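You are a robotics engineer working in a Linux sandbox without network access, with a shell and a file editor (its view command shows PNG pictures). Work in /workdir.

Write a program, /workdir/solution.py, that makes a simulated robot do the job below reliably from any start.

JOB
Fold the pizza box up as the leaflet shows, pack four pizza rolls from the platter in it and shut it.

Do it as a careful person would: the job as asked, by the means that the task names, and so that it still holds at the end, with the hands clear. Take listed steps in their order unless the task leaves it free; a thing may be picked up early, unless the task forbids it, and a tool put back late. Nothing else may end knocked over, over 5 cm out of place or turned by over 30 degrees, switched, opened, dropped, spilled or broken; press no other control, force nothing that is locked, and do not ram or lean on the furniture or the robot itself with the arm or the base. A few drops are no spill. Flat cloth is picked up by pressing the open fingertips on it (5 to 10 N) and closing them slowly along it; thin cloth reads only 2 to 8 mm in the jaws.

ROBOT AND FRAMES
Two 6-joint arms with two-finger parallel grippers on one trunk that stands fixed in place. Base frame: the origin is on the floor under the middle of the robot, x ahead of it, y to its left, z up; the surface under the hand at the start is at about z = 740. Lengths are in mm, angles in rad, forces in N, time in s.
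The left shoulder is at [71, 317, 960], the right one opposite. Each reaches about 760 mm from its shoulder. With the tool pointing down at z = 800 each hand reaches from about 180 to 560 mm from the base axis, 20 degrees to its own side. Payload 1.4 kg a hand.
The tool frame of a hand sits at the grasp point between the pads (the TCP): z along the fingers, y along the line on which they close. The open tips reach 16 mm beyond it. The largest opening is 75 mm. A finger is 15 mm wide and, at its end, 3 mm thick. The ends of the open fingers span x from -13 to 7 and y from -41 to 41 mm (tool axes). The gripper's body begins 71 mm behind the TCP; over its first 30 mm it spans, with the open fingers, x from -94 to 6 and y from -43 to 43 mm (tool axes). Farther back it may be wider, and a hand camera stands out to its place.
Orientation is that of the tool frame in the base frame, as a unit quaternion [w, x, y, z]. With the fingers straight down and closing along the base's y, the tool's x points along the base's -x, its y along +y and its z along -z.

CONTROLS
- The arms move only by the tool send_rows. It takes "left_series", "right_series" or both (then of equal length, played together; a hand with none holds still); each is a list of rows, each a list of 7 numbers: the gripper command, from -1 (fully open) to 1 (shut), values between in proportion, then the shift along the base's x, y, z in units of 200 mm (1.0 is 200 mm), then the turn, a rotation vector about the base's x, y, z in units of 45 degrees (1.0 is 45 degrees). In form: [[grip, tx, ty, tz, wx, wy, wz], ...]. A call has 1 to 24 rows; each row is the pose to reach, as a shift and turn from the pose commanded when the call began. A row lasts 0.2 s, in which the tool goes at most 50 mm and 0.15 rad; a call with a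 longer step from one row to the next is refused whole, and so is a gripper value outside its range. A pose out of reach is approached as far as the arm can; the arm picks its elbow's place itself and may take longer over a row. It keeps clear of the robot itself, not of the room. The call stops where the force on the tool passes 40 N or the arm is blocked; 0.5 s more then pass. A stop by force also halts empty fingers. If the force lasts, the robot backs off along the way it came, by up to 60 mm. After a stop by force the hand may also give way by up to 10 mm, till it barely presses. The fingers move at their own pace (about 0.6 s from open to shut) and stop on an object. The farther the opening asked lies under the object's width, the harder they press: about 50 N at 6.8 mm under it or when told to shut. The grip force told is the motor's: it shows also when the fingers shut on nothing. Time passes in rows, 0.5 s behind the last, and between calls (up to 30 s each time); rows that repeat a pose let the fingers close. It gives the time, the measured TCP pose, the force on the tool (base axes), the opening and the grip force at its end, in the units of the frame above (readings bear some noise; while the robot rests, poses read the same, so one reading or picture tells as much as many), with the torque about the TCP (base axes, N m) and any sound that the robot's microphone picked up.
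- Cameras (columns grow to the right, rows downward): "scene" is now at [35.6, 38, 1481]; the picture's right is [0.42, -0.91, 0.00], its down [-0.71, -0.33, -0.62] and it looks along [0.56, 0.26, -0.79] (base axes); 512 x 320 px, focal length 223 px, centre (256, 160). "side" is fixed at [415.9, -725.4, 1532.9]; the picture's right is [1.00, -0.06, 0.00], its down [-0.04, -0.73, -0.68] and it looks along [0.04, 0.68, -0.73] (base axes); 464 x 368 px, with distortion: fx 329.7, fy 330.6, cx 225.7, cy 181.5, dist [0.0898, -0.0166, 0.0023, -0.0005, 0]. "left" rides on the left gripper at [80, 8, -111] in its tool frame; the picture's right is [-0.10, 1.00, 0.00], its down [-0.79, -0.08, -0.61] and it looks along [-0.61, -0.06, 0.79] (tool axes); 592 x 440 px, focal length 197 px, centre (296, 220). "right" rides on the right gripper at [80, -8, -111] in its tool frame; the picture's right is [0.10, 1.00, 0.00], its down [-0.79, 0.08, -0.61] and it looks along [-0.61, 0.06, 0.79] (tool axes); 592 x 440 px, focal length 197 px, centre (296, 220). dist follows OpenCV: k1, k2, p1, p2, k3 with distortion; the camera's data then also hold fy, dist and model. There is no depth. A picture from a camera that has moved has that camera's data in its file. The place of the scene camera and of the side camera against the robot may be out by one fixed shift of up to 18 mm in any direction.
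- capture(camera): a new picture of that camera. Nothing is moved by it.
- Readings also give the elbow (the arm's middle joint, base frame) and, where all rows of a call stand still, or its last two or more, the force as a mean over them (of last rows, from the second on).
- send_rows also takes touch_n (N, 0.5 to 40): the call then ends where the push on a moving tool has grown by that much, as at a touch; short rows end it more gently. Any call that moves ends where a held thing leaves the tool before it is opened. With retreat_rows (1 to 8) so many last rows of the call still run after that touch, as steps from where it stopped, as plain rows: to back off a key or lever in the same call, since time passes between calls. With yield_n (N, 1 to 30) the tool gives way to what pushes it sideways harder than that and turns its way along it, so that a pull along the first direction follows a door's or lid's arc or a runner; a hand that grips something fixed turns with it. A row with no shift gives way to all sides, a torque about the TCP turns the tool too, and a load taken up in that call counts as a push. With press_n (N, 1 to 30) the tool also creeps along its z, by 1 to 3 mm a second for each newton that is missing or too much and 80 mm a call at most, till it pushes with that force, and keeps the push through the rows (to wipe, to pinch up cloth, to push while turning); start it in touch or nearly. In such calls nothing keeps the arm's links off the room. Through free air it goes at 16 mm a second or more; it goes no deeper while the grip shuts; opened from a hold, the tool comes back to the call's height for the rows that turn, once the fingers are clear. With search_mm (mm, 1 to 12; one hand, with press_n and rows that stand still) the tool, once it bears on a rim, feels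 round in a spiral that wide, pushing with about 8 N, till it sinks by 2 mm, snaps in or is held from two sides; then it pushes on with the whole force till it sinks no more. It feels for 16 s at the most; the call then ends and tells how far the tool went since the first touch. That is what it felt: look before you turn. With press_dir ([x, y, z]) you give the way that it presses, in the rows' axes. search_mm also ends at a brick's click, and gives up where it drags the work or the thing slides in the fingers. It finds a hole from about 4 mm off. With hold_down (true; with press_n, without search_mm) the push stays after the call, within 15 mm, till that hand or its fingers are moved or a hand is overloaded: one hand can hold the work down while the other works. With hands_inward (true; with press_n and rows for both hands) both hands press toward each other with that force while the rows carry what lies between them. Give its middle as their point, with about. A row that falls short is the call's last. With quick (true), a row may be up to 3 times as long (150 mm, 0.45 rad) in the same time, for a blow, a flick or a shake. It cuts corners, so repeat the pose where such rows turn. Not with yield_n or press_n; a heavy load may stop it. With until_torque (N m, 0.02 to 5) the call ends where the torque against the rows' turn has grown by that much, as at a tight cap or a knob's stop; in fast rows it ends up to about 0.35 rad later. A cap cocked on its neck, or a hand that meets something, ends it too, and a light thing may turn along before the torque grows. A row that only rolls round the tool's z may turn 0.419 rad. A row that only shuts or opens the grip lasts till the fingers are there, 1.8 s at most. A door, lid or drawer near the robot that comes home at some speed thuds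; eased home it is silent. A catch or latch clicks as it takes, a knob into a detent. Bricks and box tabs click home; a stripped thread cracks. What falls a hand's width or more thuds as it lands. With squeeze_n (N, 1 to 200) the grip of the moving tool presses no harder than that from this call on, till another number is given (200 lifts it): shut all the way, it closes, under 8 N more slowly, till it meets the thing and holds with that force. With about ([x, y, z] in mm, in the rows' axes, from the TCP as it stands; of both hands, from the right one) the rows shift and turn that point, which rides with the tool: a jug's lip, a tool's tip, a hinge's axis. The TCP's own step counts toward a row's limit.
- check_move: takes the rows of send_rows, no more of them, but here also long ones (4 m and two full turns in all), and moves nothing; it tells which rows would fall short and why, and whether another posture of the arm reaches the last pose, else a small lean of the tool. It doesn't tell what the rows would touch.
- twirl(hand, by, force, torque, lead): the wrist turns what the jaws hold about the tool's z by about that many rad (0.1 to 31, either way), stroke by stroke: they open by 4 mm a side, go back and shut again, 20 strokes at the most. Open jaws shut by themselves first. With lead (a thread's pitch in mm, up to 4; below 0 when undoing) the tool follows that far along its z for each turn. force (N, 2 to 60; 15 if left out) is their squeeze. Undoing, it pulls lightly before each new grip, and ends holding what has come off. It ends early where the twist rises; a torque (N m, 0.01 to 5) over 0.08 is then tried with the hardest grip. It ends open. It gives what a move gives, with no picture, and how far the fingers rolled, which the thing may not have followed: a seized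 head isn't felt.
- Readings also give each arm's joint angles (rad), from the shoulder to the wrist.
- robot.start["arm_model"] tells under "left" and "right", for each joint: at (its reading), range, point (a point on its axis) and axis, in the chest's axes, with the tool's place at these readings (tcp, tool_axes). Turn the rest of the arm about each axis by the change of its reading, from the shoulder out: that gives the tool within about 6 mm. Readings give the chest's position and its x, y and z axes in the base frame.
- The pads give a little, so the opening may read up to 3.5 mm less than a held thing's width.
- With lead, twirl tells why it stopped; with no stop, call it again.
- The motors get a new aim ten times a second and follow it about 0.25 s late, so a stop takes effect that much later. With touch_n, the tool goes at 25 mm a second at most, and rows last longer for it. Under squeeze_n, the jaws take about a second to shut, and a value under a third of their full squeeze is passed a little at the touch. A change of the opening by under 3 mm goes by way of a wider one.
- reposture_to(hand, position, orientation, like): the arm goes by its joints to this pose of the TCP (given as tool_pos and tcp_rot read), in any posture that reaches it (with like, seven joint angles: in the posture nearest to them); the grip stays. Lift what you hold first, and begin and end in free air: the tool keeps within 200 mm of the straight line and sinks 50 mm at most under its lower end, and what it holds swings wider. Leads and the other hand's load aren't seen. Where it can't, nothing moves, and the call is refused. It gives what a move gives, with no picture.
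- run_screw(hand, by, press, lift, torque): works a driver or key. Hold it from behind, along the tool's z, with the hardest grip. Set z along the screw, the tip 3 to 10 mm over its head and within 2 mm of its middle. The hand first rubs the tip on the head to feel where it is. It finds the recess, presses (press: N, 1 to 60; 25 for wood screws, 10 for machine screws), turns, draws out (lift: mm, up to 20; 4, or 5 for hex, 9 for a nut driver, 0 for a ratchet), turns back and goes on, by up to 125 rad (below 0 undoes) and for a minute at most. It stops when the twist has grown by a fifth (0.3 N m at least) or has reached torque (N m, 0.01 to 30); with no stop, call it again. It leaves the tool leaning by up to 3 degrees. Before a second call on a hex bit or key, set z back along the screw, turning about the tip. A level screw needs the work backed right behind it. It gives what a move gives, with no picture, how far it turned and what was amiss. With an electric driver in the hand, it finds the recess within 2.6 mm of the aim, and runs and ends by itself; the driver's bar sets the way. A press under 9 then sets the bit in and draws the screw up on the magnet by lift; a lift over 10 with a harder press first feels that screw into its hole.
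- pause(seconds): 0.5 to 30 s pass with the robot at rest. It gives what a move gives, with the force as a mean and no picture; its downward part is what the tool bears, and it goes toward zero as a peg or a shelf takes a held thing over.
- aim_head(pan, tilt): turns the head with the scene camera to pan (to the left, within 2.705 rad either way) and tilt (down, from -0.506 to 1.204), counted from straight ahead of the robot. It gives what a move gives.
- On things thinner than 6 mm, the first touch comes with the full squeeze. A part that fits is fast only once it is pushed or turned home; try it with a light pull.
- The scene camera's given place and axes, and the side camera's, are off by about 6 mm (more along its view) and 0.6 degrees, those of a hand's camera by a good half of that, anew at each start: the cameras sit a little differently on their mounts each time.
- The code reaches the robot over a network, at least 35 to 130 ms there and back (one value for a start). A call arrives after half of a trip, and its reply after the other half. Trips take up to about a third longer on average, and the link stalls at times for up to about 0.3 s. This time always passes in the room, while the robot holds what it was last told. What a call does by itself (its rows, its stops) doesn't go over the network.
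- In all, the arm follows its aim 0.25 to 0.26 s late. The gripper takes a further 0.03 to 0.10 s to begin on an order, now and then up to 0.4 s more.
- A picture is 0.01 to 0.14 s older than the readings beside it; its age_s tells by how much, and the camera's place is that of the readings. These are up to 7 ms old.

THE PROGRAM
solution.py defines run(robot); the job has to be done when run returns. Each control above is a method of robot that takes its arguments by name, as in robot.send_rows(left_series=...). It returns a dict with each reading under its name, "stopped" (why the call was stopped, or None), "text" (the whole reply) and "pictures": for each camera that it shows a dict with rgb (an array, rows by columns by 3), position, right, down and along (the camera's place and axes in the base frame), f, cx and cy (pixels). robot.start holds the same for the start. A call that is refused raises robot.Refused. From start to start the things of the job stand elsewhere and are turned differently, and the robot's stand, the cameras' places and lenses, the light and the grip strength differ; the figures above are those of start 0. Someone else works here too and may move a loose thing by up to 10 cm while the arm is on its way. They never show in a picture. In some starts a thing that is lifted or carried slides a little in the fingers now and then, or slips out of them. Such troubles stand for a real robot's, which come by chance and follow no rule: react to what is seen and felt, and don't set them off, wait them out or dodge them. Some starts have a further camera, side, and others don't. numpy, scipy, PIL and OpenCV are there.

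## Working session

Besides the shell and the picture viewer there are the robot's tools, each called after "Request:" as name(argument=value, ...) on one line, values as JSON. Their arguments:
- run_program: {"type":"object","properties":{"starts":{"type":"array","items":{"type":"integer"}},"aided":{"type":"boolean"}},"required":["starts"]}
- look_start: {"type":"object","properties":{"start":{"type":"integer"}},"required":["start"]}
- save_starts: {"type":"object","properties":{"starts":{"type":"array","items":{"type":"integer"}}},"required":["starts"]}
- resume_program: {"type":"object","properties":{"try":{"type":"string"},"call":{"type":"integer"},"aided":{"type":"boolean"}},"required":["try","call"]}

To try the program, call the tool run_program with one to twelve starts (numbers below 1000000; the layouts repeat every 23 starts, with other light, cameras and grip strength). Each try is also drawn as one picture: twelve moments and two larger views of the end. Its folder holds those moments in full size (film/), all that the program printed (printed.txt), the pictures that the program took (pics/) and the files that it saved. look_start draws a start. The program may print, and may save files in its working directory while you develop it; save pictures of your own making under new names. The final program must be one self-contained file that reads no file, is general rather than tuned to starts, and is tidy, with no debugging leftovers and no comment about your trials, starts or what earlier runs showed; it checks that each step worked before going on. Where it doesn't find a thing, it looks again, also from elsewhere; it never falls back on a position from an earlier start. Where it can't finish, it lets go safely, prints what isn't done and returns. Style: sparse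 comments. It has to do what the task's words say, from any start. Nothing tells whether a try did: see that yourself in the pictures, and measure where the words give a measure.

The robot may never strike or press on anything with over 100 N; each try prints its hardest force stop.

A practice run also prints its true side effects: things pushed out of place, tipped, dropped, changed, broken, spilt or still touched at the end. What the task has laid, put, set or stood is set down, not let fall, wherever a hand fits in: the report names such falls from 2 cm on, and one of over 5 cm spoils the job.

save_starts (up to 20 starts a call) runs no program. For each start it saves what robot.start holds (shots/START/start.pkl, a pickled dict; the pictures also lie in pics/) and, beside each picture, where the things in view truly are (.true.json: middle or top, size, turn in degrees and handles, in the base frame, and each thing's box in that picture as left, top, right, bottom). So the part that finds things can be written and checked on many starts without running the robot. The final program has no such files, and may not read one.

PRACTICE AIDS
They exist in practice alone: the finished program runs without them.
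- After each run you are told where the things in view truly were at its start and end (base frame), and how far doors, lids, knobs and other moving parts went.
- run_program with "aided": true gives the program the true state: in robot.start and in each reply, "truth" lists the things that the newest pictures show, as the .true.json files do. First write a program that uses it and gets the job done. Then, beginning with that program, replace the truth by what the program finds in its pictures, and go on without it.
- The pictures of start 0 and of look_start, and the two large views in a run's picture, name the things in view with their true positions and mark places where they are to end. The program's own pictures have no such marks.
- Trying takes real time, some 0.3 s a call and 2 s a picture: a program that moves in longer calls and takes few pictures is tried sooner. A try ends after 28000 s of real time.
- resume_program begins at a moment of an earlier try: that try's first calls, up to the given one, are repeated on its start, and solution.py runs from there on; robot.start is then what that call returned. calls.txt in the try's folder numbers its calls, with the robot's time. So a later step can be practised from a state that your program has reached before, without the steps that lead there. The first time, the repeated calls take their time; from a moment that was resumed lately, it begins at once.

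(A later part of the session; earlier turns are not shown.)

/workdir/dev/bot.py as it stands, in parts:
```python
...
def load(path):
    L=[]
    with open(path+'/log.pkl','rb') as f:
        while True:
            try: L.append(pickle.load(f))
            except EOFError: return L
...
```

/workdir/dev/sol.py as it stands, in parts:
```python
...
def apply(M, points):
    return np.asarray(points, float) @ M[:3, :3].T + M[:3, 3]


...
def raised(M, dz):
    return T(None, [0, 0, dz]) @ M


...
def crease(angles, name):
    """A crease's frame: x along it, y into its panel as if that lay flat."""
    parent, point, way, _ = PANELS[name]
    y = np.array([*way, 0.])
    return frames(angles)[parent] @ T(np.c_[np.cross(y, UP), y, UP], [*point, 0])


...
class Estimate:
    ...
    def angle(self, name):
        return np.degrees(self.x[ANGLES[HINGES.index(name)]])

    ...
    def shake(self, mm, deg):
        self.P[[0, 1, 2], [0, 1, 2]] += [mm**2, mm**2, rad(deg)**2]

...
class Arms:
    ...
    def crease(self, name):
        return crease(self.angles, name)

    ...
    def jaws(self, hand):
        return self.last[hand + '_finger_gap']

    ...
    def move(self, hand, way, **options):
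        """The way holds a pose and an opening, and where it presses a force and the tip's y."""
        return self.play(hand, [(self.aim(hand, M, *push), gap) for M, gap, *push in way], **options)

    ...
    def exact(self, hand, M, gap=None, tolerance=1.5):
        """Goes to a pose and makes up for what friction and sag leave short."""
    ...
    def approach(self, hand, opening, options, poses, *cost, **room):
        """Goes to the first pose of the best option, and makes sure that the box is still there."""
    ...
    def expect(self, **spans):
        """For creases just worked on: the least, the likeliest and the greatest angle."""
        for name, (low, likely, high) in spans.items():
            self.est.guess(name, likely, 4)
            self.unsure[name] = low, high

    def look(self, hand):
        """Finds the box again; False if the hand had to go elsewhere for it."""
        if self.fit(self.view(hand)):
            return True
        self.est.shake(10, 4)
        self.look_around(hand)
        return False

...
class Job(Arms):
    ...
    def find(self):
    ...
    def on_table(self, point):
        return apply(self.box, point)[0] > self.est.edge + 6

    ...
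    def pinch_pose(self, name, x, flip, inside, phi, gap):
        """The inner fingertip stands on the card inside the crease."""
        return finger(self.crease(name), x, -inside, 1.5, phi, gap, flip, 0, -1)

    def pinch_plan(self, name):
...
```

```bash
cd /workdir; grep -v "capture" runs/071_start38/trace.txt | head -52 | awk '{$2="";$3=""; print}' | sed 's/fBE=[0-9]* //; s/nBE=[0-9]* //' | cut -c1-150 | tail -42; echo; grep -v "capture" runs/072_start26/trace.txt | head -60 | awk '{$2="";$3=""; print}' | sed 's/fBE=[0-9]* //; s/nBE=[0-9]* //' | cut -c1-150 | tail -38
```

```text
204   r2 [-49.2 88.6 39.7] g2.1/50 F[2. 0. 2.] box[ 403 -197 755],-1,7 BW=6 fFE=83 nFE=84 nS=90
205   l1 [217. -5. 14.3] g0.0/38 F[2. 2. 4.] box[ 403 -197 755],-1,7 BW=6 fFE=83 nFE=84 nS=90
206   l1 [216.9 -4.5 14.1] g0.0/38 F[-0. -3. -6.] box[ 403 -197 755],-1,7 BW=6 fFE=83 nFE=84 nS=90
207   l1 [218.4 -5.6 16.2] g0.0/38 F[-2. -2. -5.] box[ 403 -197 755],-1,7 BW=6 fFE=83 nFE=84 nS=90
208   l3 [185.7 -7.1 17.6] g0.0/39 F[4. 3. 4.] box[ 403 -197 755],-1,7 BW=6 fFE=83 nFE=84 nS=90
209   r2 [-43.7 87.9 32.8] g2.1/50 F[-2. 0. 7.] box[ 404 -196 743],-2,1 FW=11 IW=5 fFE=83 fS=75 nFE=84 nS=90 WT=6
210   l1 [187.8 -6.5 15.9] g0.0/39 F[ 3. 0. -0.] box[ 403 -196 743],-2,1 FW=10 IW=4 fFE=83 fS=75 nFE=84 nS=90 WT=5
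211   l2 [186. -7.1 19.6] g0.0/39 F[ 2. -1. 1.] box[ 404 -196 743],-2,1 FW=11 IW=6 fFE=83 fS=75 nFE=84 nS=90 WT=6
212   l3 [172.4 -7.4 46.6] g0.0/39 F[ 3. -3. -5.] box[ 404 -197 743],-2,1 FW=24 IW=8 fFE=83 fS=75 nFE=84 nS=90 WT=10
213   l1 [170.7 -7.8 48. ] g0.0/39 F[ 2. -2. 1.] box[ 404 -197 742],-2,1 FW=26 IW=8 fFE=83 fS=75 nFE=84 nS=90 WT=10
214   l2 [155.7 -2.8 62.8] g0.0/38 F[ 2. -1. -4.] box[ 404 -197 742],-2,1 FW=40 IW=7 fFE=83 fS=75 nFE=86 nS=90 WT=8
215   l1 [156.4 -2.4 62.6] g0.0/39 F[ 1. -1. -6.] box[ 404 -197 743],-2,1 FW=40 IW=7 fFE=83 fS=75 nFE=86 nS=90 WT=8
216   l2 [146.8 -2.3 71.3] g0.0/39 F[ 2. -0. -2.] box[ 404 -197 743],-2,1 FW=48 IW=7 fFE=83 fS=75 nFE=87 nS=90 WT=8
217   l1 [143.3 -3. 74.2] g0.0/39 F[ 0. -1. 0.] box[ 404 -197 743],-2,1 FW=52 IW=6 fFE=83 fS=75 nFE=87 nS=90 WT=8
218   l2 [122.7 -3.8 86.7] g0.0/39 F[ 2. 0. -2.] box[ 404 -197 742],-2,1 FW=68 IW=6 fFE=83 fS=75 nFE=88 nS=90 WT=7
219   l1 [120.9 -6.2 90.9] g0.0/38 F[ 2. 0. -4.] box[ 405 -198 742],-2,1 FW=70 IW=6 fFE=83 fS=75 nFE=88 nS=90 WT=7
220   l2 [101.3 -8.8 97.5] g0.0/38 F[7. 5. 3.] box[ 405 -198 742],-3,1 FW=82 IW=6 fFE=87 fS=74 nFE=89 nS=90 WT=7
221   l1 [101.2 -5.4 88.8] g0.0/38 F[5. 4. 2.] box[ 405 -198 742],-3,1 FW=83 IW=6 fFE=87 fS=74 nFE=89 nS=90 WT=7
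222   l2 [87.9 -6.5 87.5] g0.0/39 F[5. 2. 2.] box[ 405 -198 742],-3,1 FW=91 IW=7 fFE=92 fS=74 nFE=90 nS=90 WT=8
223   l1 [87. -7.2 87. ] g0.0/38 F[5. 2. 1.] box[ 406 -199 742],-3,1 FW=91 IW=7 fFE=92 fS=74 nFE=90 nS=90 WT=9
224   l3 [88.1 -9.8 64.7] g51.5/0 F[5. 3. 7.] box[ 407 -200 742],-4,0 FW=91 IW=13 fFE=95 fS=74 nFE=99 nS=90 WT=19
225   l1 [88.8 -9.5 65.5] g51.6/0 F[ 3. 0. -0.] box[ 407 -200 742],-4,0 FW=91 IW=12 fFE=95 fS=74 nFE=100 nS=90 WT=18
226   l1 [89.8 -9.1 65. ] g51.6/0 F[ 2. -1. 1.] box[ 407 -200 742],-4,0 FW=91 IW=11 fFE=95 fS=74 nFE=100 nS=90 WT=18
227   l2 [86.4 -8.3 62.9] g50.3/1 F[ 4. -1. 2.] box[ 407 -201 741],-4,0 FW=91 IW=13 fFE=97 fS=74 nFE=100 nS=90 WT=25
228   l1 [84.8 -8. 61.3] g50.3/1 F[ 2. -0. 5.] box[ 407 -201 741],-4,0 FW=91 IW=13 fFE=98 fS=74 nFE=100 nS=90 WT=28
229   l1 [85.7 -7.6 60.6] g50.4/2 F[5. 2. 6.] box[ 407 -201 741],-4,0 FW=91 IW=12 fFE=98 fS=74 nFE=100 nS=90 WT=28
230   l2 [79.5 -7. 53.8] g43.6/1 F[2. 2. 6.] box[ 407 -201 741],-4,0 FW=91 IW=13 fFE=105 fS=76 nFE=100 nS=90 WT=49
231   l1 [79. -7. 52.] g43.7/2 F[3. 2. 6.] box[ 407 -201 741],-4,0 FW=91 IW=13 fFE=106 fS=77 nFE=100 nS=90 WT=52
232   l1 [80.1 -7.7 51.6] g43.8/2 F[0. 1. 6.] box[ 407 -201 741],-4,0 FW=91 IW=13 fFE=106 fS=77 nFE=96 nS=90 WT=53
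233   l2 [79.6 -6.7 46.8] g38.2/2 F[ 1. -1. 6.] box[ 407 -201 741],-4,0 FW=91 IW=12 fFE=112 fS=82 nFE=94 nS=90 WT=67
234   l1 [80.8 -8.2 42.9] g38.2/2 F[-1. 1. 9.] box[ 407 -201 741],-4,0 FW=91 IW=12 fFE=114 fS=85 nFE=93 nS=90 WT=74
235   l1 [82.5 -6.5 37.5] g38.4/3 F[0. 0. 9.] box[ 407 -201 741],-4,0 FW=88 IW=12 fFE=112 fS=90 nFE=90 nS=90 WT=85
236   l2 [85.3 -8. 41.5] g29.6/2 F[-1. -1. 11.] box[ 407 -201 741],-4,0 FW=90 IW=10 fFE=114 fS=92 nFE=91 nS=90 WT=87
237   l2 [84.5 -8.2 40.1] g29.6/1 F[ 5. 3. 18.] box[ 407 -201 741],-4,0 FW=91 IW=10 fFE=114 fS=92 nFE=91 nS=90 WT=87
238   l2 [83.9 -9.3 41.3] g29.4/1 F[ 7. 6. 17.] box[ 407 -201 741],-4,0 FW=91 IW=10 fFE=114 fS=92 nFE=91 nS=90 WT=87
239   l3 [ 82. -10.6 46.2] g25.0/23 F[ 3. 4. 18.] box[ 407 -201 741],-4,0 FW=91 IW=11 fFE=114 fS=92 nFE=92 nS=90 WT=87
240   l1 [ 81.8 -10.7 45.7] g25.0/22 F[ 4. 6. 20.] box[ 407 -201 741],-4,0 FW=91 IW=11 fFE=113 fS=92 nFE=92 nS=90 WT=87
241   l1 [ 81.5 -11. 46.1] g25.0/23 F[-0. 3. 19.] box[ 407 -201 741],-4,0 FW=91 IW=11 fFE=113 fS=92 nFE=92 nS=90 WT=87
242   l2 [ 82. -10.5 44.8] g24.4/21 F[ 2. 5. 24.] box[ 407 -201 741],-4,0 FW=91 IW=11 fFE=113 fS=92 nFE=92 nS=90 WT=87
243   l1 [ 82.3 -10.6 44.7] g24.3/19 F[ 4. 8. 24.] box[ 407 -201 741],-4,0 FW=91 IW=11 fFE=113 fS=92 nFE=92 nS=90 WT=87
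244   l1 [ 82.6 -10.8 44.8] g23.7/17 F[ 2. 7. 23.] box[ 407 -201 741],-4,0 FW=91 IW=11 fFE=112 fS=92 nFE=92 nS=90 WT=87
245   l2 [ 84.9 -11.2 44.8] g18.7/35 F[ 3. 7. 24.] box[ 407 -201 741],-4,0 FW=91 IW=8 fFE=111 fS=92 nFE=94 nS=90 WT=89

209   l2 [ 96.8 -11.2 100.4] g0.0/43 F[3. 2. 0.] box[ 412 -202 742],-1,1 FW=86 IW=6 fFE=88 fS=77 nFE=89 nS=90 WT=7
210   l2 [ 96.9 -10.6 95.2] g0.0/42 F[ 2. -0. 3.] box[ 412 -202 742],-1,1 FW=87 IW=5 fFE=89 fS=77 nFE=89 nS=90 WT=6
211   l2 [90.9 -7.3 79. ] g0.0/42 F[5. 2. 1.] box[ 413 -203 742],-2,0 FW=91 IW=6 fFE=92 fS=77 nFE=90 nS=90 WT=9
212   l1 [88.8 -8.3 78.6] g0.0/42 F[ 4. -1. 5.] box[ 413 -204 742],-2,0 FW=91 IW=7 fFE=92 fS=77 nFE=90 nS=90 WT=10
213   l3 [91.6 -9.8 57.4] g51.9/0 F[7. 1. 4.] box[ 415 -205 742],-3,0 FW=91 IW=12 fFE=94 fS=77 nFE=108 nS=90 WT=21
214   l1 [91.9 -9.7 57.9] g51.9/0 F[ 6. 2. -1.] box[ 415 -205 742],-3,0 FW=91 IW=12 fFE=94 fS=77 nFE=108 nS=90 WT=21
215   l1 [91.7 -9.2 57.3] g51.9/0 F[5. 1. 2.] box[ 415 -205 742],-3,0 FW=91 IW=12 fFE=94 fS=77 nFE=108 nS=90 WT=21
216   l1 [86.7 -8.9 55.4] g49.8/0 F[ 4. -1. 2.] box[ 414 -205 741],-3,0 FW=91 IW=13 fFE=97 fS=78 nFE=110 nS=90 WT=33
217   l1 [86.1 -8.7 54.7] g49.8/0 F[ 5. -1. 3.] box[ 414 -205 741],-3,0 FW=91 IW=13 fFE=98 fS=78 nFE=110 nS=90 WT=34
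218   l1 [86.2 -8.7 54.4] g50.0/0 F[ 4. -1. 2.] box[ 414 -205 741],-3,0 FW=91 IW=13 fFE=98 fS=78 nFE=110 nS=90 WT=35
219   l2 [81.3 -8.3 49.4] g44.0/0 F[4. 0. 4.] box[ 414 -205 741],-3,0 FW=91 IW=12 fFE=104 fS=81 nFE=110 nS=90 WT=56
220   l1 [81.1 -7.8 48.5] g44.0/0 F[5. 0. 5.] box[ 414 -205 741],-3,0 FW=91 IW=12 fFE=104 fS=81 nFE=110 nS=90 WT=58
221   l1 [81.1 -7.7 47.1] g44.1/1 F[ 4. -1. 6.] box[ 414 -205 741],-3,0 FW=91 IW=12 fFE=105 fS=82 nFE=110 nS=90 WT=60
222   l2 [79.5 -8. 44. ] g37.1/0 F[ 8. 5. 10.] box[ 415 -206 741],-3,0 FW=91 IW=13 fFE=107 fS=86 nFE=109 nS=90 WT=72
223   l1 [79.7 -8.5 43.1] g37.1/0 F[ 6. 3. 11.] box[ 415 -206 741],-3,0 FW=91 IW=14 fFE=107 fS=86 nFE=108 nS=90 WT=73
224   l1 [78.7 -8.8 38.1] g37.5/3 F[ 5. 3. 11.] box[ 415 -206 741],-3,0 FW=91 IW=13 fFE=106 fS=90 nFE=106 nS=90 WT=83
225   l2 [ 75.7 -20.5 48.8] g32.5/0 F[-2. -3. 0.] box[ 420 -213 742],-5,0 FW=90 IW=13 fFE=98 fS=86 nFE=90 nS=90 WT=73 stopped in row 2 (left hand): th
226   l9 [76.8 -9.1 21.2] g30.0/2 F[ 1. -1. 9.] box[ 418 -211 742],-4,0 FW=90 IW=42 fFE=92 fS=90 nFE=90 nS=90 WT=98
227   l1 [87.7 6. 5.7] g29.5/0 F[0. 1. 4.] box[ 412 -203 742],-2,0 FW=90 IW=59 fFE=91 fS=90 nFE=90 nS=90 WT=97
228   l2 [92.9 6.2 7. ] g29.8/2 F[-2. 0. 1.] box[ 410 -200 742],-1,0 FW=90 IW=60 fFE=90 fS=90 nFE=90 nS=90 WT=97
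229   l3 [95.5 3.5 16. ] g22.1/20 F[4. 4. 3.] box[ 412 -196 744],-1,1 FW=89 IW=72 fFE=90 fS=89 nFE=90 nS=89 WT=90
230   l1 [94.3 -1.7 17.3] g21.6/15 F[7. 5. 1.] box[ 416 -197 745],-1,1 FW=89 IW=76 fFE=90 fS=89 nFE=90 nS=89 WT=87
231   l1 [93.3 -4.2 17.5] g21.3/15 F[-2. -1. 1.] box[ 418 -198 744],-2,1 FW=89 IW=77 fFE=90 fS=89 nFE=90 nS=89 WT=86
232   l1 [92.1 -6.2 15.3] g20.2/3 F[-4. -2. 2.] box[ 419 -200 743],-2,1 FW=89 IW=83 fFE=90 fS=89 nFE=90 nS=89 WT=83
233   l1 [90.8 -5.6 16. ] g20.2/3 F[0. 0. 0.] box[ 419 -200 743],-2,1 FW=89 IW=83 fFE=90 fS=89 nFE=90 nS=89 WT=83 stopped in row 1 (left hand): the he
234   l3 [93.8 -8.9 19.2] g20.0/1 F[-8. -3. -0.] box[ 421 -198 745],-2,1 FW=89 IW=83 fFE=90 fS=89 nFE=90 nS=89 WT=83
235   l1 [95.5 -8.6 20.8] g20.2/1 F[-7. 1. -1.] box[ 421 -196 746],-2,2 FW=89 IW=83 fFE=90 fS=89 nFE=90 nS=88 WT=83
236   l2 [97.5 -7.9 20.8] g11.9/0 F[-1. -1. -0.] box[ 421 -197 745],-2,2 FW=90 IW=106 fFE=90 fS=88 nFE=90 nS=88 WT=73 stopped in row 2 (left hand): th
237   l1 [100.8 -10.6 21.5] g12.0/0 F[-3. 1. -0.] box[ 422 -196 746],-2,2 FW=90 IW=105 fFE=90 fS=88 nFE=90 nS=88 WT=74
238   l2 [100.5 -10.4 21.5] g9.0/27 F[-0. 2. 1.] box[ 422 -196 746],-2,2 FW=90 IW=105 fFE=90 fS=88 nFE=90 nS=88 WT=75
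239   l1 [ 98.8 -10.3 20.2] g9.0/28 F[6. 5. 2.] box[ 422 -197 746],-2,2 FW=90 IW=103 fFE=90 fS=89 nFE=90 nS=88 WT=77
240   l1 [ 96. -10.3 21. ] g9.7/33 F[7. 5. 3.] box[ 423 -199 746],-3,2 BW=2 FW=90 IW=102 fFE=90 fS=89 nFE=90 nS=89 WT=79
241   l1 [ 94.2 -12. 24.6] g10.6/31 F[4. 1. 5.] box[ 424 -200 748],-3,4 BW=4 FW=90 IW=101 fFE=90 fS=89 nFE=90 nS=89 WT=80 heard: click, click
242   l1 [102.8 -13.2 25.3] g29.7/0 F[ 3. -0. -0.] box[ 423 -199 748],-3,4 BW=3 FW=90 IW=100 fFE=90 fS=89 nFE=90 nS=89 WT=79
243   l2 [100.2 -13.7 89.5] g29.7/0 F[-3. -2. 0.] box[ 423 -198 749],-3,4 BW=3 FW=90 IW=100 fFE=90 fS=89 nFE=90 nS=89 WT=79
244   r1 [-37.4 81. 36.8] g30.0/0 F[-1. 0. -1.] box[ 423 -198 742],-3,0 FW=90 IW=100 fFE=90 fS=89 nFE=90 nS=89 WT=79
245   r2 [-37.3 82.4 86.2] g30.0/0 F[-0. -1. -4.] box[ 423 -198 742],-3,0 FW=90 IW=100 fFE=90 fS=89 nFE=90 nS=89 WT=79
246   l14 [566.1 -75.8 148.5] g29.7/0 F[ 0. -8. 0.] box[ 423 -198 742],-3,0 FW=90 IW=100 fS=89 nFE=90 nS=89 WT=79
```

```bash
cd /workdir; cat > tmp/law.py <<'E'
import pickle,glob,sys,numpy as np
SH={'right side':'nS','left side':'fS','right front ear':'nFE','left front ear':'fFE','right back ear':'nBE','left back ear':'fBE','right lid wing':'nW','left lid wing':'fW','lid flap':'FL'}
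def recs(p):
    f=open(p,'rb')
    while True:
        try: yield pickle.load(f)
        except Exception: return
seen=set()
for p in sorted(glob.glob('runs/0[2-7]*/log.pkl')):
    S={}
    for rec in recs(p):
        r=rec[-1] if isinstance(rec,tuple) else rec
        if not isinstance(r,dict) or 't' not in r: continue
        for t in r.get('truth') or []:
            n=SH.get(t['name'].replace('pizza box ',''))
            if n: S.setdefault(n,[]).append((r['t'],t['now']))
    for n,L in S.items():
        if n[-1]=='E': continue
        L=np.array(L); i=0; top=0
        while i<len(L):
            if L[i,1]>100:
                j=i
                while j<len(L) and L[j,1]>100: j+=1
                pk=L[i:j,1].max(); ts=L[i:j][L[i:j,1]>pk-5,0]
                after=[L[(L[:,0]>L[j-1,0]+d)][:1,1] for d in (6,12)]
                key=(p[5:].split('_')[1][:8],n,round(pk),round(ts[0]))
                if pk>top+1 and len(after[1]) and key not in seen: seen.add(key); print(p[5:16],n,f'peak {pk:.0f} held {ts[-1]-ts[0]:.1f} -> {after[0][0]:.1f} {after[1][0]:.1f}',end=' | ' if len(seen)%2 else '\n')
                top=max(top,pk); i=j
            else: i+=1
E
python3 tmp/law.py
```

```text
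023_start12 fS peak 121 held 0.0 -> 61.8 61.8 | 030_start12 nS peak 127 held 3.6 -> 71.5 71.4
035_start12 nS peak 123 held 0.0 -> 74.4 59.4 | 036_start12 nS peak 118 held 1.2 -> 62.3 90.6
036_start12 nS peak 136 held 3.6 -> 77.4 76.2 | 039_start58 nS peak 118 held 3.6 -> 66.2 93.6
039_start58 nS peak 143 held 3.6 -> 81.2 142.7 | 039_start58 fS peak 144 held 3.6 -> 81.7 81.6
039_start58 fW peak 148 held 3.6 -> 84.3 84.3 | 039_start58 FL peak 143 held 3.6 -> 81.1 107.3
040_start58 fW peak 147 held 3.6 -> 83.7 83.7 | 040_start58 nW peak 117 held 3.6 -> 66.0 94.4
040_start58 nW peak 158 held 3.5 -> 90.7 90.7 | 045_start58 nS peak 140 held 10.6 -> 83.5 140.7
052_start58 nW peak 117 held 3.6 -> 66.0 66.0 | 052_start58 nW peak 159 held 3.6 -> 91.1 91.1
052_start58 fW peak 149 held 3.6 -> 84.8 84.8 | 052_start58 FL peak 134 held 3.6 -> 75.9 162.9
052_start58 FL peak 163 held 3.6 -> 93.4 93.4 | 056_start58 FL peak 103 held 1.4 -> 93.8 115.1
056_start58 FL peak 119 held 3.4 -> 93.4 93.3 | 058_start58 nW peak 118 held 3.6 -> 66.2 66.2
058_start58 nW peak 154 held 3.6 -> 87.7 87.7 | 058_start58 fW peak 140 held 3.6 -> 79.8 107.0
058_start58 FL peak 106 held 1.2 -> 55.3 55.3 | 059_start58 FL peak 116 held 3.8 -> 67.7 67.6
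060_start58 fW peak 116 held 3.5 -> 84.3 84.3 | 065_start58 FL peak 107 held 5.6 -> 86.7 86.7
069_start24 nS peak 125 held 1.4 -> 66.8 89.8 | 069_start24 nS peak 130 held 1.0 -> 72.0 72.0
069_start24 fS peak 139 held 1.4 -> 75.2 82.5 | 070_start24 nS peak 126 held 1.4 -> 67.6 128.4
070_start24 nS peak 128 held 1.0 -> 71.9 71.9 | 070_start24 fS peak 135 held 1.4 -> 72.9 72.9
070_start26 nS peak 128 held 1.4 -> 68.3 93.7 | 070_start26 fS peak 144 held 1.5 -> 77.6 77.6
070_start30 nS peak 118 held 1.5 -> 62.8 89.3 | 070_start30 nS peak 125 held 1.0 -> 69.1 68.8
070_start30 fS peak 144 held 1.4 -> 77.4 77.4 | 070_start38 nS peak 118 held 1.4 -> 62.5 134.7
070_start38 nS peak 135 held 1.0 -> 72.2 72.0 | 070_start38 fS peak 138 held 1.4 -> 74.8 74.8
070_start40 nS peak 108 held 1.3 -> 56.7 56.7 | 070_start40 nS peak 109 held 0.9 -> 60.3 60.3
070_start40 fS peak 144 held 1.4 -> 76.9 76.8 | 072_start26 FL peak 103 held 1.4 -> 54.6 54.6
072_start26 nW peak 126 held 1.3 -> 67.7 122.4 | 072_start26 fW peak 138 held 1.4 -> 74.2 106.0
```

```bash
cd /workdir; grep "pinch:128[6789]\|pinch:129[0]\|squeeze:138[1-7]" runs/072_start26/trace.txt | grep -v "look\|approach" | awk '{$2=""; print}' | sed 's/<fold<lid_edges//; s/[nf][BF]E=[0-9]* //g; s/[nf]S=[0-9]*//g; s/[IF]W=[0-9]* //g; s/FL=5[0-9] //' | cut -c1-130 | sed -n '11,16p;22,41p;72,100p'
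```

```text
289  squeeze:1381 r4 [-224.7 -79.3 2.1] g74.8/0 F[ 1. 1. 14.] box[ 420 -200 742],-4,0 fW=74  
290  squeeze:1382 r6 [-224.8 -59.9 9.6] g44.2/0 F[ 2. -4. 11.] box[ 420 -200 742],-4,0 fW=106  
291  squeeze:1383 r5 [-223.1 -49.3 1.3] g15.5/0 F[ 0. -4. 11.] box[ 415 -196 742],-7,0 fW=123  
292  squeeze:1383 r2 [-223.1 -49.3 1.3] g15.5/0 F[ 1. -4. 12.] box[ 415 -196 742],-7,0 fW=123  
293  squeeze:1387 r8 [-223.7 -83.3 9.6] g70.1/0 F[1. 7. 3.] box[ 414 -196 742],-7,0 fW=74  
302  pinch:1286 r6 [-339.9 -1.1 -1.9] g67.1/0 F[-0. -1. 20.] box[ 414 -196 742],-7,0 fW=74  
340  pinch:1287 r3 [-247.7 102.6 -0.8] g53.3/13 F[-1. 0. 18.] box[ 403 -189 742],0,0 fW=74  
341  pinch:1288 r5 [-247.1 89. 9.1] g39.1/0 F[ 1. 6. 20.] box[ 403 -189 742],0,0 fW=74  
342  pinch:1289 r2 [-247. 87.7 8.3] g35.8/0 F[ 2. 6. 18.] box[ 403 -190 742],0,0 fW=74  
343  pinch:1290 r2 [-246.8 102.1 20.4] g67.5/0 F[-3. -4. 3.] box[ 403 -190 742],0,0 fW=74  
351  pinch:1286 r6 [-248.1 101.1 -0.2] g67.3/0 F[-1. 1. 22.] box[ 403 -189 742],0,0 fW=74  
352  pinch:1287 r3 [-247.6 105. -0.9] g50.7/6 F[-2. 1. 22.] box[ 402 -189 742],-1,0 fW=74  
353  pinch:1288 r5 [-246.5 92.2 9.5] g39.3/0 F[ 1. 6. 17.] box[ 402 -189 742],-1,0 fW=74  
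354  pinch:1289 r2 [-246.8 91.1 8.6] g36.5/0 F[-1. 3. 18.] box[ 401 -189 742],-1,0 fW=74  
355  pinch:1290 r2 [-246.4 105.4 20.6] g67.3/0 F[0. 3. 7.] box[ 401 -189 742],-1,0 fW=74  
362  pinch:1286 r6 [-249.3 100.5 -0.5] g67.2/0 F[ 2. -1. 19.] box[ 402 -189 742],-1,0 fW=74  
363  pinch:1287 r3 [-248.4 100.2 -0.7] g58.8/13 F[-1. 0. 21.] box[ 401 -189 742],-1,0 fW=74  
364  pinch:1288 r5 [-247.9 85. 9. ] g40.5/0 F[ 0. 5. 19.] box[ 400 -189 742],-1,0 fW=74  
365  pinch:1289 r2 [-247.9 83.4 8.2] g36.8/0 F[-1. 2. 18.] box[ 400 -189 742],-1,0 fW=74  
366  pinch:1290 r2 [-247.3 97.3 20.2] g67.5/0 F[-2. -3. 4.] box[ 400 -189 742],-1,0 fW=74  
373  pinch:1286 r6 [-249.7 101.2 -0.1] g67.5/0 F[-1. -4. 18.] box[ 401 -189 742],-1,0 fW=74  
374  pinch:1287 r3 [-248.2 102. -1. ] g55.6/12 F[ 1. 5. 22.] box[ 399 -189 742],-1,0 fW=74  
375  pinch:1288 r5 [-247.8 86.8 8.8] g37.9/0 F[ 0. 7. 18.] box[ 399 -189 742],-1,0 fW=74  
376  pinch:1289 r2 [-248.2 86.1 8.7] g36.3/0 F[ 0. 1. 18.] box[ 399 -189 742],-1,0 fW=74  
377  pinch:1290 r2 [-247.5 99.7 20.2] g67.1/0 F[-1. 1. 4.] box[ 399 -189 742],-1,0 fW=74  
385  pinch:1286 r6 [-248.8 100.5 0.3] g66.9/0 F[-0. 0. 21.] box[ 399 -188 742],-1,0 fW=74  
480  squeeze:1382 r6 [-247.6 66.6 13.3] g48.3/0 F[ 1. 9. 15.] box[ 395 -187 742],-1,0 fW=74  nW=98 
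481  squeeze:1383 r7 [-248. 59.8 5.1] g16.2/0 F[ 0. 3. 14.] box[ 398 -185 742],1,0 fW=74  nW=122 
482  squeeze:1383 r2 [-248. 59.8 5. ] g16.2/0 F[ 0. 5. 13.] box[ 398 -185 742],1,0 fW=74  nW=122 
483  squeeze:1387 r7 [-247.1 89.3 11.2] g70.1/0 F[-3. -3. 1.] box[ 399 -185 742],1,0 fW=74  nW=69 
490  squeeze:1381 r4 [-247. 85.3 4.6] g74.8/0 F[-1. 1. 12.] box[ 399 -185 742],1,0 fW=74  nW=69 
491  squeeze:1382 r6 [-247.3 68.8 13.9] g49.8/0 F[ 1. 7. 14.] box[ 398 -185 742],0,0 fW=74  nW=94 
492  squeeze:1383 r7 [-247.1 61. 5. ] g15.8/0 F[-1. 2. 12.] box[ 400 -183 742],2,0 fW=74  nW=122 
493  squeeze:1383 r2 [-247.1 61.1 4.9] g15.8/0 F[-1. 3. 13.] box[ 400 -183 742],2,0 fW=74  nW=122 
494  squeeze:1387 r7 [-246.1 89.4 11.1] g70.1/0 F[-2. -4. 0.] box[ 401 -182 742],3,0 fW=74  nW=70 
```

```bash
cd /workdir; cat > dev/x_pinch.py <<'E'
def now(n): return [t['now'] for k,t in s.robot.th.items() if SH.get(k)==n][0]
def plan(name):
    inside = min(68 - WIDTH[name], 22)
    _,poses,cost=s.pinch_plan(name)
    return [(x, flip) for x, flip in product(ALONG[name], FLIPS) if s.on_table(apply(s.crease(name), [x, -inside, 0]))],poses,cost
def test(name,option,label,phi=86,N=21,lat=3,sq=200,first=6,dec=3.2,top=98,one=False):
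    start, inside = s.est.angle(name), min(68 - WIDTH[name], 22)
    span = WIDTH[name] * np.cos(rad(start)) + inside
    wide, side = min(span + 6, 75), -(-1)**option[1]
    force = s.crease(name)[:3, :3] @ [0, -lat, -N]
    pose=lambda phi,gap:s.pinch_pose(name, *option, inside, phi, gap)
    s.exact(RIGHT, raised(pose(phi, wide), 10), wide, 1); b0=np.array(s.robot.th['pizza box']['centre'])
    s.move(RIGHT, [(raised(pose(phi, wide), 4), wide)]+[(pose(phi, wide), wide, k * force, side * wide / 2) for k in (0, .15, .4, .7, 1)])
    shut=[(pose(phi, span), span - first, force, side * span / 2)] * (3 if sq<200 else 2)
    roll=[(pose(min(a,top), span - (min(a,top) - 87)**2 / 200), span - first-dec*(k+1), force, side * span / 2) for k,a in enumerate(np.linspace(phi, 118, 6)[1:])]
    st=lambda:f"g{s.jaws(RIGHT)-span:.0f}/{s.last['right_finger_force']:.0f} a{now(name):.0f}"
    s.move(RIGHT,shut,squeeze_n=sq); log=[st()]
    ok=s.move(RIGHT,roll,step=49,turn=.149); log.append(st()+' STOP'*(not ok))
    s.to(RIGHT, s.at(RIGHT), wide); s.to(RIGHT, raised(pose(90, wide), 45), squeeze_n=200)
    s.est.shake(3, 1); s.expect(**{name: (start - 3, start + 10*(top>100), start + 27)}); s.look(RIGHT)
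    print('T',name,label,*log,f'=>{now(name):.0f}',f"moved {norm(s.robot.th['pizza box']['centre']-b0):.0f}")
s.find(); count=0
V=dict(old=dict(sq=13,first=25,dec=0),sched={},sq8=dict(sq=8,first=25,dec=0),lat7=dict(lat=7),phi84=dict(phi=83.5),phi88=dict(phi=88),N15=dict(N=15))
for name in ('nW','fW','FL','nS','fS'):
    try: option=s.approach(RIGHT,73,*plan(name),gap=70)
    except Stuck: continue
    count+=1
    if count<=2:
        for label,kw in V.items():
            if now(name)<2.5: test(name,option,label,**kw)
    test(name,option,'FULL',top=118)
E
dev/cfg code=x_pinch.py dump=0
```

```text
(no output)
```

Request:
run_program(starts=[26,24,33,38,40], aided=true)

```text
start 26: the program ran to its end; ended at 200 s after 164 calls; force stops 1, the hardest at 40 N; side effects: none; picture: runs/073_start26/film.png
truly, at the start (base frame, mm): pizza box middle [484.0, -270.0, 741.0], turned 137.0 degrees; pizza roll middle [625.0, 213.0, 754.0], turned 44.0 degrees; pizza box inside top [483.0, -271.0, 743.0], turned 137.0 degrees; pizza roll middle [588.0, 136.0, 754.0], turned 124.0 degrees; pizza roll middle [503.0, 178.0, 754.0], turned -36.0 degrees; pizza roll middle [541.0, 255.0, 754.0], turned -116.0 degrees; pizza box right side middle [399.0, -191.0, 741.0], turned to 0.0 degrees (shut 90.0, open 0.0); pizza box right back ear middle [318.0, -279.0, 741.0], turned to 0.0 degrees (shut 90.0, open 0.0); platter middle [564.0, 196.0, 745.0], turned -116.0 degrees; pizza box right front ear middle [483.0, -102.0, 741.0], turned to -0.0 degrees (shut 90.0, open 0.0); pizza box back wall middle [402.0, -358.0, 741.0], turned to -0.0 degrees (shut 90.0, open 0.0); pizza box right lid wing middle [244.0, -373.0, 741.0], turned to 0.0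 degrees (shut 90.0, open 0.0); pizza box front wall middle [566.0, -181.0, 741.0], turned to -0.0 degrees (shut 90.0, open 0.0); pizza box wall top middle [585.0, -161.0, 741.0], turned to -0.0 degrees (shut 90.0, open 0.0); pizza box inner wall middle [603.0, -142.0, 741.0], turned to 0.0 degrees (shut 90.0, open 0.0); pizza box lid middle [323.0, -443.0, 741.0], turned to 0.0 degrees (shut 90.0, open 0.0)
truly, at the end (base frame, mm): pizza box middle [457.0, -237.0, 742.0], turned 132.0 degrees; pizza roll middle [625.0, 213.0, 754.0], turned 44.0 degrees; pizza box inside top [456.0, -238.0, 743.0], turned 132.0 degrees; pizza roll middle [588.0, 136.0, 754.0], turned 124.0 degrees; pizza roll middle [503.0, 178.0, 754.0], turned -36.0 degrees; pizza roll middle [541.0, 255.0, 754.0], turned -116.0 degrees; pizza box left side middle [534.0, -323.0, 742.0], turned to 0.2 degrees (shut 90.0, open 0.0); pizza box left back ear middle [444.0, -403.0, 742.0], turned to 0.4 degrees (shut 90.0, open 0.0); pizza box back wall middle [367.0, -317.0, 742.0], turned to -0.0 degrees (shut 90.0, open 0.0); pizza box left front ear middle [625.0, -241.0, 742.0], turned to 0.4 degrees (shut 90.0, open 0.0); pizza box left lid wing middle [349.0, -475.0, 742.0], turned to 1.8 degrees (shut 90.0, open 0.0); pizza box front wall middle [547.0, -156.0, 742.0], turned to 0.5 degrees (shut 90.0, open 0.0); pizza box wall top middle [568.0, -138.0, 742.0], turned to -0.0 degrees (shut 90.0, open 0.0); pizza box lid middle [281.0, -394.0, 741.0], turned to 0.0 degrees (shut 90.0, open 0.0); pizza box right side middle [380.0, -150.0, 742.0], turned to 0.1 degrees (shut 90.0, open 0.0); pizza box right back ear middle [291.0, -230.0, 742.0], turned to 0.5 degrees (shut 90.0, open 0.0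)
truly, parts that move: pizza box right side turns from 90 (shut) to 0 (open) degrees: 0 at the start, 0 to 13.6 on the way, 0.1 at the end; pizza box right back ear turns from 90 (shut) to 0 (open) degrees: 0 at the start, 0 to 0.5 on the way, 0.5 at the end; pizza box right front ear turns from 90 (shut) to 0 (open) degrees: -0 at the start, -0 to 0.8 on the way, 0.8 at the end; pizza box back wall turns from 90 (shut) to 0 (open) degrees: -0 at the start, -0.2 to 0.2 on the way, -0 at the end; pizza box right lid wing turns from 90 (shut) to 0 (open) degrees: 0 at the start, 0 to 0.1 on the way, 0.1 at the end; pizza box front wall turns from 90 (shut) to 0 (open) degrees: -0 at the start, -0 to 0.7 on the way, 0.5 at the end; pizza box wall top turns from 90 (shut) to 0 (open) degrees: -0 at the start, -0 to -0 on the way, -0 at the end; pizza box inner wall turns from 90 (shut) to 0 (open) degrees: 0 at the start, -0.1 to 0 on the way, -0.1 at the end

start 24: the program ran to its end; ended at 135 s after 101 calls; force stops 1, the hardest at 40 N; side effects: none; picture: runs/073_start24/film.png
truly, at the start (base frame, mm): pizza box middle [354.0, -84.0, 741.0], turned -179.0 degrees; pizza roll middle [319.0, 268.0, 754.0], turned 167.0 degrees; pizza box inside top [354.0, -86.0, 743.0], turned -179.0 degrees; pizza roll middle [405.0, 278.0, 754.0], turned -113.0 degrees; pizza roll middle [331.0, 175.0, 754.0], turned 7.0 degrees; pizza roll middle [416.0, 185.0, 754.0], turned 87.0 degrees; pizza box right side middle [238.0, -86.0, 741.0], turned to 0.0 degrees (shut 90.0, open 0.0); pizza box right front ear middle [237.0, 37.0, 741.0], turned to -0.0 degrees (shut 90.0, open 0.0); pizza box front wall middle [352.0, 37.0, 741.0], turned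 to -0.0 degrees (shut 90.0, open 0.0); pizza box wall top middle [352.0, 64.0, 741.0], turned to -0.0 degrees (shut 90.0, open 0.0); pizza box right back ear middle [240.0, -206.0, 741.0], turned to 0.0 degrees (shut 90.0, open 0.0); pizza box inner wall middle [352.0, 91.0, 741.0], turned to 0.0 degrees (shut 90.0, open 0.0); pizza box back wall middle [355.0, -205.0, 741.0], turned to -0.0 degrees (shut 90.0, open 0.0); platter middle [368.0, 226.0, 745.0], turned 7.0 degrees; pizza box left side middle [469.0, -83.0, 741.0], turned to 0.0 degrees (shut 90.0, open 0.0); pizza box left front ear middle [468.0, 40.0, 741.0], turned to -0.0 degrees (shut 90.0, open 0.0)
truly, at the end (base frame, mm): pizza box middle [282.0, -72.0, 741.0], turned 179.0 degrees; pizza roll middle [321.0, 274.0, 754.0], turned 165.0 degrees; pizza box inside top [282.0, -73.0, 743.0], turned 179.0 degrees; pizza roll middle [407.0, 282.0, 754.0], turned -115.0 degrees; pizza roll middle [330.0, 180.0, 754.0], turned 5.0 degrees; pizza roll middle [415.0, 189.0, 754.0], turned 85.0 degrees; pizza box left side middle [397.0, -73.0, 742.0], turned to 1.1 degrees (shut 90.0, open 0.0); pizza box left back ear middle [395.0, -193.0, 742.0], turned to 0.4 degrees (shut 90.0, open 0.0); pizza box left front ear middle [399.0, 49.0, 742.0], turned to 0.3 degrees (shut 90.0, open 0.0); pizza box back wall middle [280.0, -192.0, 741.0], turned to 0.0 degrees (shut 90.0, open 0.0); pizza box front wall middle [284.0, 49.0, 742.0], turned to 0.2 degrees (shut 90.0, open 0.0); pizza box wall top middle [284.0, 77.0, 742.0], turned to -0.0 degrees (shut 90.0, open 0.0); pizza box inner wall middle [284.0, 104.0, 742.0], turned to -0.0 degrees (shut 90.0, open 0.0); pizza box right side middle [166.0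, -70.0, 742.0], turned to 0.1 degrees (shut 90.0, open 0.0); pizza box left lid wing middle [384.0, -313.0, 743.0], turned to 3.5 degrees (shut 90.0, open 0.0); pizza box right back ear middle [165.0, -190.0, 742.0], turned to -0.0 degrees (shut 90.0, open 0.0)
truly, parts that move: pizza box right side turns from 90 (shut) to 0 (open) degrees: 0 at the start, 0 to 0.1 on the way, 0.1 at the end; pizza box right front ear turns from 90 (shut) to 0 (open) degrees: -0 at the start, -0 to -0 on the way, -0 at the end; pizza box front wall turns from 90 (shut) to 0 (open) degrees: -0 at the start, -0 to 0.4 on the way, 0.2 at the end; pizza box wall top turns from 90 (shut) to 0 (open) degrees: -0 at the start, -0 to -0 on the way, -0 at the end; pizza box right back ear turns from 90 (shut) to 0 (open) degrees: 0 at the start, 0 to 0.1 on the way, -0 at the end; pizza box inner wall turns from 90 (shut) to 0 (open) degrees: 0 at the start, 0 to 0 on the way, -0 at the end; pizza box back wall turns from 90 (shut) to 0 (open) degrees: -0 at the start, -0.3 to 0.2 on the way, 0 at the end; pizza box left side turns from 90 (shut) to 0 (open) degrees: 0 at the start, 0 to 1.1 on the way, 1.1 at the end

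start 33: the program ran to its end; ended at 213 s after 175 calls; force stops 1, the hardest at 40 N; side effects: none; picture: runs/073_start33/film.png
truly, at the start (base frame, mm): pizza box middle [496.0, -164.0, 741.0], turned -171.0 degrees; pizza roll middle [550.0, 125.0, 754.0], turned -42.0 degrees; pizza box inside top [496.0, -166.0, 743.0], turned -171.0 degrees; pizza roll middle [470.0, 157.0, 754.0], turned 38.0 degrees; pizza roll middle [584.0, 212.0, 754.0], turned 158.0 degrees; pizza roll middle [504.0, 244.0, 754.0], turned -122.0 degrees; pizza box right side middle [382.0, -183.0, 741.0], turned to 0.0 degrees (shut 90.0, open 0.0); pizza box right front ear middle [362.0, -62.0, 741.0], turned to -0.0 degrees (shut 90.0, open 0.0); pizza box front wall middle [477.0, -45.0, 741.0], turned to -0.0 degrees (shut 90.0, open 0.0); pizza box right back ear middle [401.0, -301.0, 741.0], turned to 0.0 degrees (shut 90.0, open 0.0); pizza box wall top middle [472.0, -18.0, 741.0], turned to -0.0 degrees (shut 90.0, open 0.0); pizza box inner wall middle [468.0, 9.0, 741.0], turned to 0.0 degrees (shut 90.0, open 0.0); pizza box back wall middle [515.0, -284.0, 741.0], turned to -0.0 degrees (shut 90.0, open 0.0); pizza box left side middle [610.0, -146.0, 741.0], turned to 0.0 degrees (shut 90.0, open 0.0); pizza box left front ear middle [591.0, -25.0, 741.0], turned to -0.0 degrees (shut 90.0, open 0.0); pizza box right lid wing middle [429.0, -418.0, 741.0], turned to 0.0 degrees (shut 90.0, open 0.0)
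truly, at the end (base frame, mm): pizza box middle [516.0, -162.0, 741.0], turned -169.0 degrees; pizza roll middle [550.0, 125.0, 754.0], turned -42.0 degrees; pizza box inside top [517.0, -163.0, 743.0], turned -169.0 degrees; pizza roll middle [470.0, 157.0, 754.0], turned 38.0 degrees; pizza roll middle [584.0, 212.0, 754.0], turned 158.0 degrees; pizza roll middle [504.0, 244.0, 754.0], turned -122.0 degrees; pizza box right side middle [403.0, -183.0, 742.0], turned to 0.4 degrees (shut 90.0, open 0.0); pizza box right back ear middle [425.0, -301.0, 742.0], turned to 0.5 degrees (shut 90.0, open 0.0); pizza box right front ear middle [380.0, -62.0, 742.0], turned to 0.1 degrees (shut 90.0, open 0.0); pizza box back wall middle [538.0, -280.0, 741.0], turned to -0.0 degrees (shut 90.0, open 0.0); pizza box front wall middle [494.0, -43.0, 742.0], turned to 0.3 degrees (shut 90.0, open 0.0); pizza box wall top middle [489.0, -16.0, 742.0], turned to -0.0 degrees (shut 90.0, open 0.0); pizza box inner wall middle [484.0, 11.0, 742.0], turned to -0.0 degrees (shut 90.0, open 0.0); pizza box left side middle [630.0, -140.0, 742.0], turned to 0.2 degrees (shut 90.0, open 0.0); pizza box right lid wing middle [456.0, -416.0, 743.0], turned to 3.6 degrees (shut 90.0, open 0.0); pizza box left back ear middle [652.0, -259.0, 742.0], turned to 0.3 degrees (shut 90.0, open 0.0)
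truly, parts that move: pizza box right side turns from 90 (shut) to 0 (open) degrees: 0 at the start, 0 to 13.9 on the way, 0.4 at the end; pizza box right front ear turns from 90 (shut) to 0 (open) degrees: -0 at the start, -0 to 0.1 on the way, 0.1 at the end; pizza box front wall turns from 90 (shut) to 0 (open) degrees: -0 at the start, -0 to 0.5 on the way, 0.3 at the end; pizza box right back ear turns from 90 (shut) to 0 (open) degrees: 0 at the start, 0 to 0.6 on the way, 0.5 at the end; pizza box wall top turns from 90 (shut) to 0 (open) degrees: -0 at the start, -0 to -0 on the way, -0 at the end; pizza box inner wall turns from 90 (shut) to 0 (open) degrees: 0 at the start, 0 to 0 on the way, -0 at the end; pizza box back wall turns from 90 (shut) to 0 (open) degrees: -0 at the start, -0.3 to 0.2 on the way, -0 at the end; pizza box left side turns from 90 (shut) to 0 (open) degrees: 0 at the start, 0 to 0.3 on the way, 0.2 at the end

start 38: the program ran to its end; ended at 174 s after 145 calls; force stops 1, the hardest at 40 N; side effects: none; picture: runs/073_start38/film.png
truly, at the start (base frame, mm): pizza box middle [359.0, -200.0, 741.0], turned -159.0 degrees; pizza roll middle [415.0, 156.0, 754.0], turned -90.0 degrees; pizza box inside top [360.0, -202.0, 743.0], turned -159.0 degrees; pizza roll middle [385.0, 237.0, 754.0], turned -10.0 degrees; pizza roll middle [503.0, 188.0, 754.0], turned 110.0 degrees; pizza roll middle [473.0, 269.0, 754.0], turned -170.0 degrees; pizza box front wall middle [315.0, -88.0, 741.0], turned to -0.0 degrees (shut 90.0, open 0.0); pizza box wall top middle [305.0, -62.0, 741.0], turned to -0.0 degrees (shut 90.0, open 0.0); pizza box inner wall middle [295.0, -37.0, 741.0], turned to 0.0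 degrees (shut 90.0, open 0.0); pizza box right front ear middle [207.0, -129.0, 741.0], turned to -0.0 degrees (shut 90.0, open 0.0); pizza box left front ear middle [422.0, -44.0, 741.0], turned to -0.0 degrees (shut 90.0, open 0.0); pizza box right side middle [251.0, -243.0, 741.0], turned to 0.0 degrees (shut 90.0, open 0.0); pizza box left side middle [467.0, -158.0, 741.0], turned to 0.0 degrees (shut 90.0, open 0.0); platter middle [444.0, 213.0, 745.0], turned 110.0 degrees; pizza box back wall middle [403.0, -313.0, 741.0], turned to -0.0 degrees (shut 90.0, open 0.0); pizza box right back ear middle [295.0, -354.0, 741.0], turned to 0.0 degrees (shut 90.0, open 0.0)
truly, at the end (base frame, mm): pizza box middle [356.0, -177.0, 741.0], turned -155.0 degrees; pizza roll middle [415.0, 156.0, 754.0], turned -90.0 degrees; pizza box inside top [357.0, -178.0, 743.0], turned -155.0 degrees; pizza roll middle [385.0, 237.0, 754.0], turned -10.0 degrees; pizza roll middle [503.0, 188.0, 754.0], turned 110.0 degrees; pizza roll middle [473.0, 269.0, 754.0], turned -170.0 degrees; pizza box left side middle [461.0, -127.0, 742.0], turned to 0.3 degrees (shut 90.0, open 0.0); pizza box left back ear middle [512.0, -236.0, 742.0], turned to 0.3 degrees (shut 90.0, open 0.0); pizza box left front ear middle [408.0, -17.0, 742.0], turned to 0.3 degrees (shut 90.0, open 0.0); pizza box front wall middle [304.0, -68.0, 742.0], turned to 0.4 degrees (shut 90.0, open 0.0); pizza box back wall middle [408.0, -286.0, 741.0], turned to 0.0 degrees (shut 90.0, open 0.0); pizza box wall top middle [293.0, -43.0, 742.0], turned to -0.0 degrees (shut 90.0, open 0.0); pizza box inner wall middle [281.0, -19.0, 742.0], turned to -0.0 degrees (shut 90.0, open 0.0); pizza box right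 side middle [252.0, -226.0, 742.0], turned to 2.2 degrees (shut 90.0, open 0.0); pizza box left lid wing middle [555.0, -348.0, 742.0], turned to 0.7 degrees (shut 90.0, open 0.0); pizza box leaflet middle [731.0, -162.0, 873.0], turned -107.0 degrees
truly, parts that move: pizza box front wall turns from 90 (shut) to 0 (open) degrees: -0 at the start, -0 to 0.5 on the way, 0.4 at the end; pizza box wall top turns from 90 (shut) to 0 (open) degrees: -0 at the start, -0 to -0 on the way, -0 at the end; pizza box inner wall turns from 90 (shut) to 0 (open) degrees: 0 at the start, 0 to 0 on the way, -0 at the end; pizza box right front ear turns from 90 (shut) to 0 (open) degrees: -0 at the start, -0 to 0.4 on the way, 0.3 at the end; pizza box left front ear turns from 90 (shut) to 0 (open) degrees: -0 at the start, -0 to 0.3 on the way, 0.3 at the end; pizza box right side turns from 90 (shut) to 0 (open) degrees: 0 at the start, 0 to 2.2 on the way, 2.2 at the end; pizza box left side turns from 90 (shut) to 0 (open) degrees: 0 at the start, 0 to 0.3 on the way, 0.3 at the end; pizza box back wall turns from 90 (shut) to 0 (open) degrees: -0 at the start, -0.4 to 0.3 on the way, 0 at the end

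start 40: the program ran to its end; ended at 183 s after 148 calls; force stops 0; side effects: none; picture: runs/073_start40/film.png
truly, at the start (base frame, mm): pizza box middle [504.0, -207.0, 741.0], turned 154.0 degrees; pizza roll middle [493.0, 79.0, 754.0], turned 104.0 degrees; pizza box inside top [504.0, -209.0, 743.0], turned 154.0 degrees; pizza roll middle [555.0, 140.0, 754.0], turned 24.0 degrees; pizza roll middle [427.0, 147.0, 754.0], turned -56.0 degrees; pizza roll middle [489.0, 207.0, 754.0], turned -136.0 degrees; platter middle [491.0, 143.0, 745.0], turned -136.0 degrees; pizza box right side middle [400.0, -156.0, 741.0], turned to 0.0 degrees (shut 90.0, open 0.0); pizza box right back ear middle [348.0, -264.0, 741.0], turned to 0.0 degrees (shut 90.0, open 0.0); pizza box right front ear middle [455.0, -46.0, 741.0], turned to -0.0 degrees (shut 90.0, open 0.0); pizza box right lid wing middle [304.0, -375.0, 741.0], turned to 0.0 degrees (shut 90.0, open 0.0); pizza box back wall middle [451.0, -316.0, 741.0], turned to -0.0 degrees (shut 90.0, open 0.0); pizza box front wall middle [558.0, -99.0, 741.0], turned to -0.0 degrees (shut 90.0, open 0.0); pizza box inner wall middle [582.0, -50.0, 741.0], turned to 0.0 degrees (shut 90.0, open 0.0); pizza box lid middle [400.0, -419.0, 741.0], turned to 0.0 degrees (shut 90.0, open 0.0); pizza box wall top middle [570.0, -74.0, 741.0], turned to -0.0 degrees (shut 90.0, open 0.0)
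truly, at the end (base frame, mm): pizza box middle [493.0, -195.0, 741.0], turned 150.0 degrees; pizza roll middle [493.0, 80.0, 754.0], turned 104.0 degrees; pizza box inside top [492.0, -196.0, 743.0], turned 150.0 degrees; pizza roll middle [554.0, 140.0, 754.0], turned 24.0 degrees; pizza roll middle [427.0, 147.0, 754.0], turned -56.0 degrees; pizza roll middle [489.0, 207.0, 754.0], turned -136.0 degrees; pizza box right side middle [392.0, -137.0, 742.0], turned to 0.1 degrees (shut 90.0, open 0.0); pizza box right back ear middle [333.0, -242.0, 742.0], turned to 0.3 degrees (shut 90.0, open 0.0); pizza box right front ear middle [453.0, -31.0, 742.0], turned to 0.4 degrees (shut 90.0, open 0.0); pizza box front wall middle [553.0, -90.0, 742.0], turned to 0.5 degrees (shut 90.0, open 0.0); pizza box back wall middle [433.0, -300.0, 741.0], turned to 0.0 degrees (shut 90.0, open 0.0); pizza box wall top middle [566.0, -66.0, 742.0], turned to 0.0 degrees (shut 90.0, open 0.0); pizza box inner wall middle [580.0, -42.0, 742.0], turned to -0.0 degrees (shut 90.0, open 0.0); pizza box left side middle [594.0, -252.0, 742.0], turned to 0.2 degrees (shut 90.0, open 0.0); pizza box right lid wing middle [283.0, -351.0, 742.0], turned to 2.0 degrees (shut 90.0, open 0.0); pizza box left back ear middle [534.0, -356.0, 742.0], turned to 0.2 degrees (shut 90.0, open 0.0)
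truly, parts that move: pizza box right side turns from 90 (shut) to 0 (open) degrees: 0 at the start, 0 to 0.3 on the way, 0.1 at the end; pizza box right back ear turns from 90 (shut) to 0 (open) degrees: 0 at the start, 0 to 0.3 on the way, 0.3 at the end; pizza box right front ear turns from 90 (shut) to 0 (open) degrees: -0 at the start, -0 to 0.4 on the way, 0.4 at the end; pizza box right lid wing turns from 90 (shut) to 0 (open) degrees: 0 at the start, 0 to 15.3 on the way, 2 at the end; pizza box back wall turns from 90 (shut) to 0 (open) degrees: -0 at the start, -0.3 to 0.1 on the way, 0 at the end; pizza box front wall turns from 90 (shut) to 0 (open) degrees: -0 at the start, -0 to 0.5 on the way, 0.5 at the end; pizza box inner wall turns from 90 (shut) to 0 (open) degrees: 0 at the start, 0 to 0 on the way, -0 at the end; pizza box lid turns from 90 (shut) to 0 (open) degrees: 0 at the start, 0 to 0.2 on the way, 0 at the end
```

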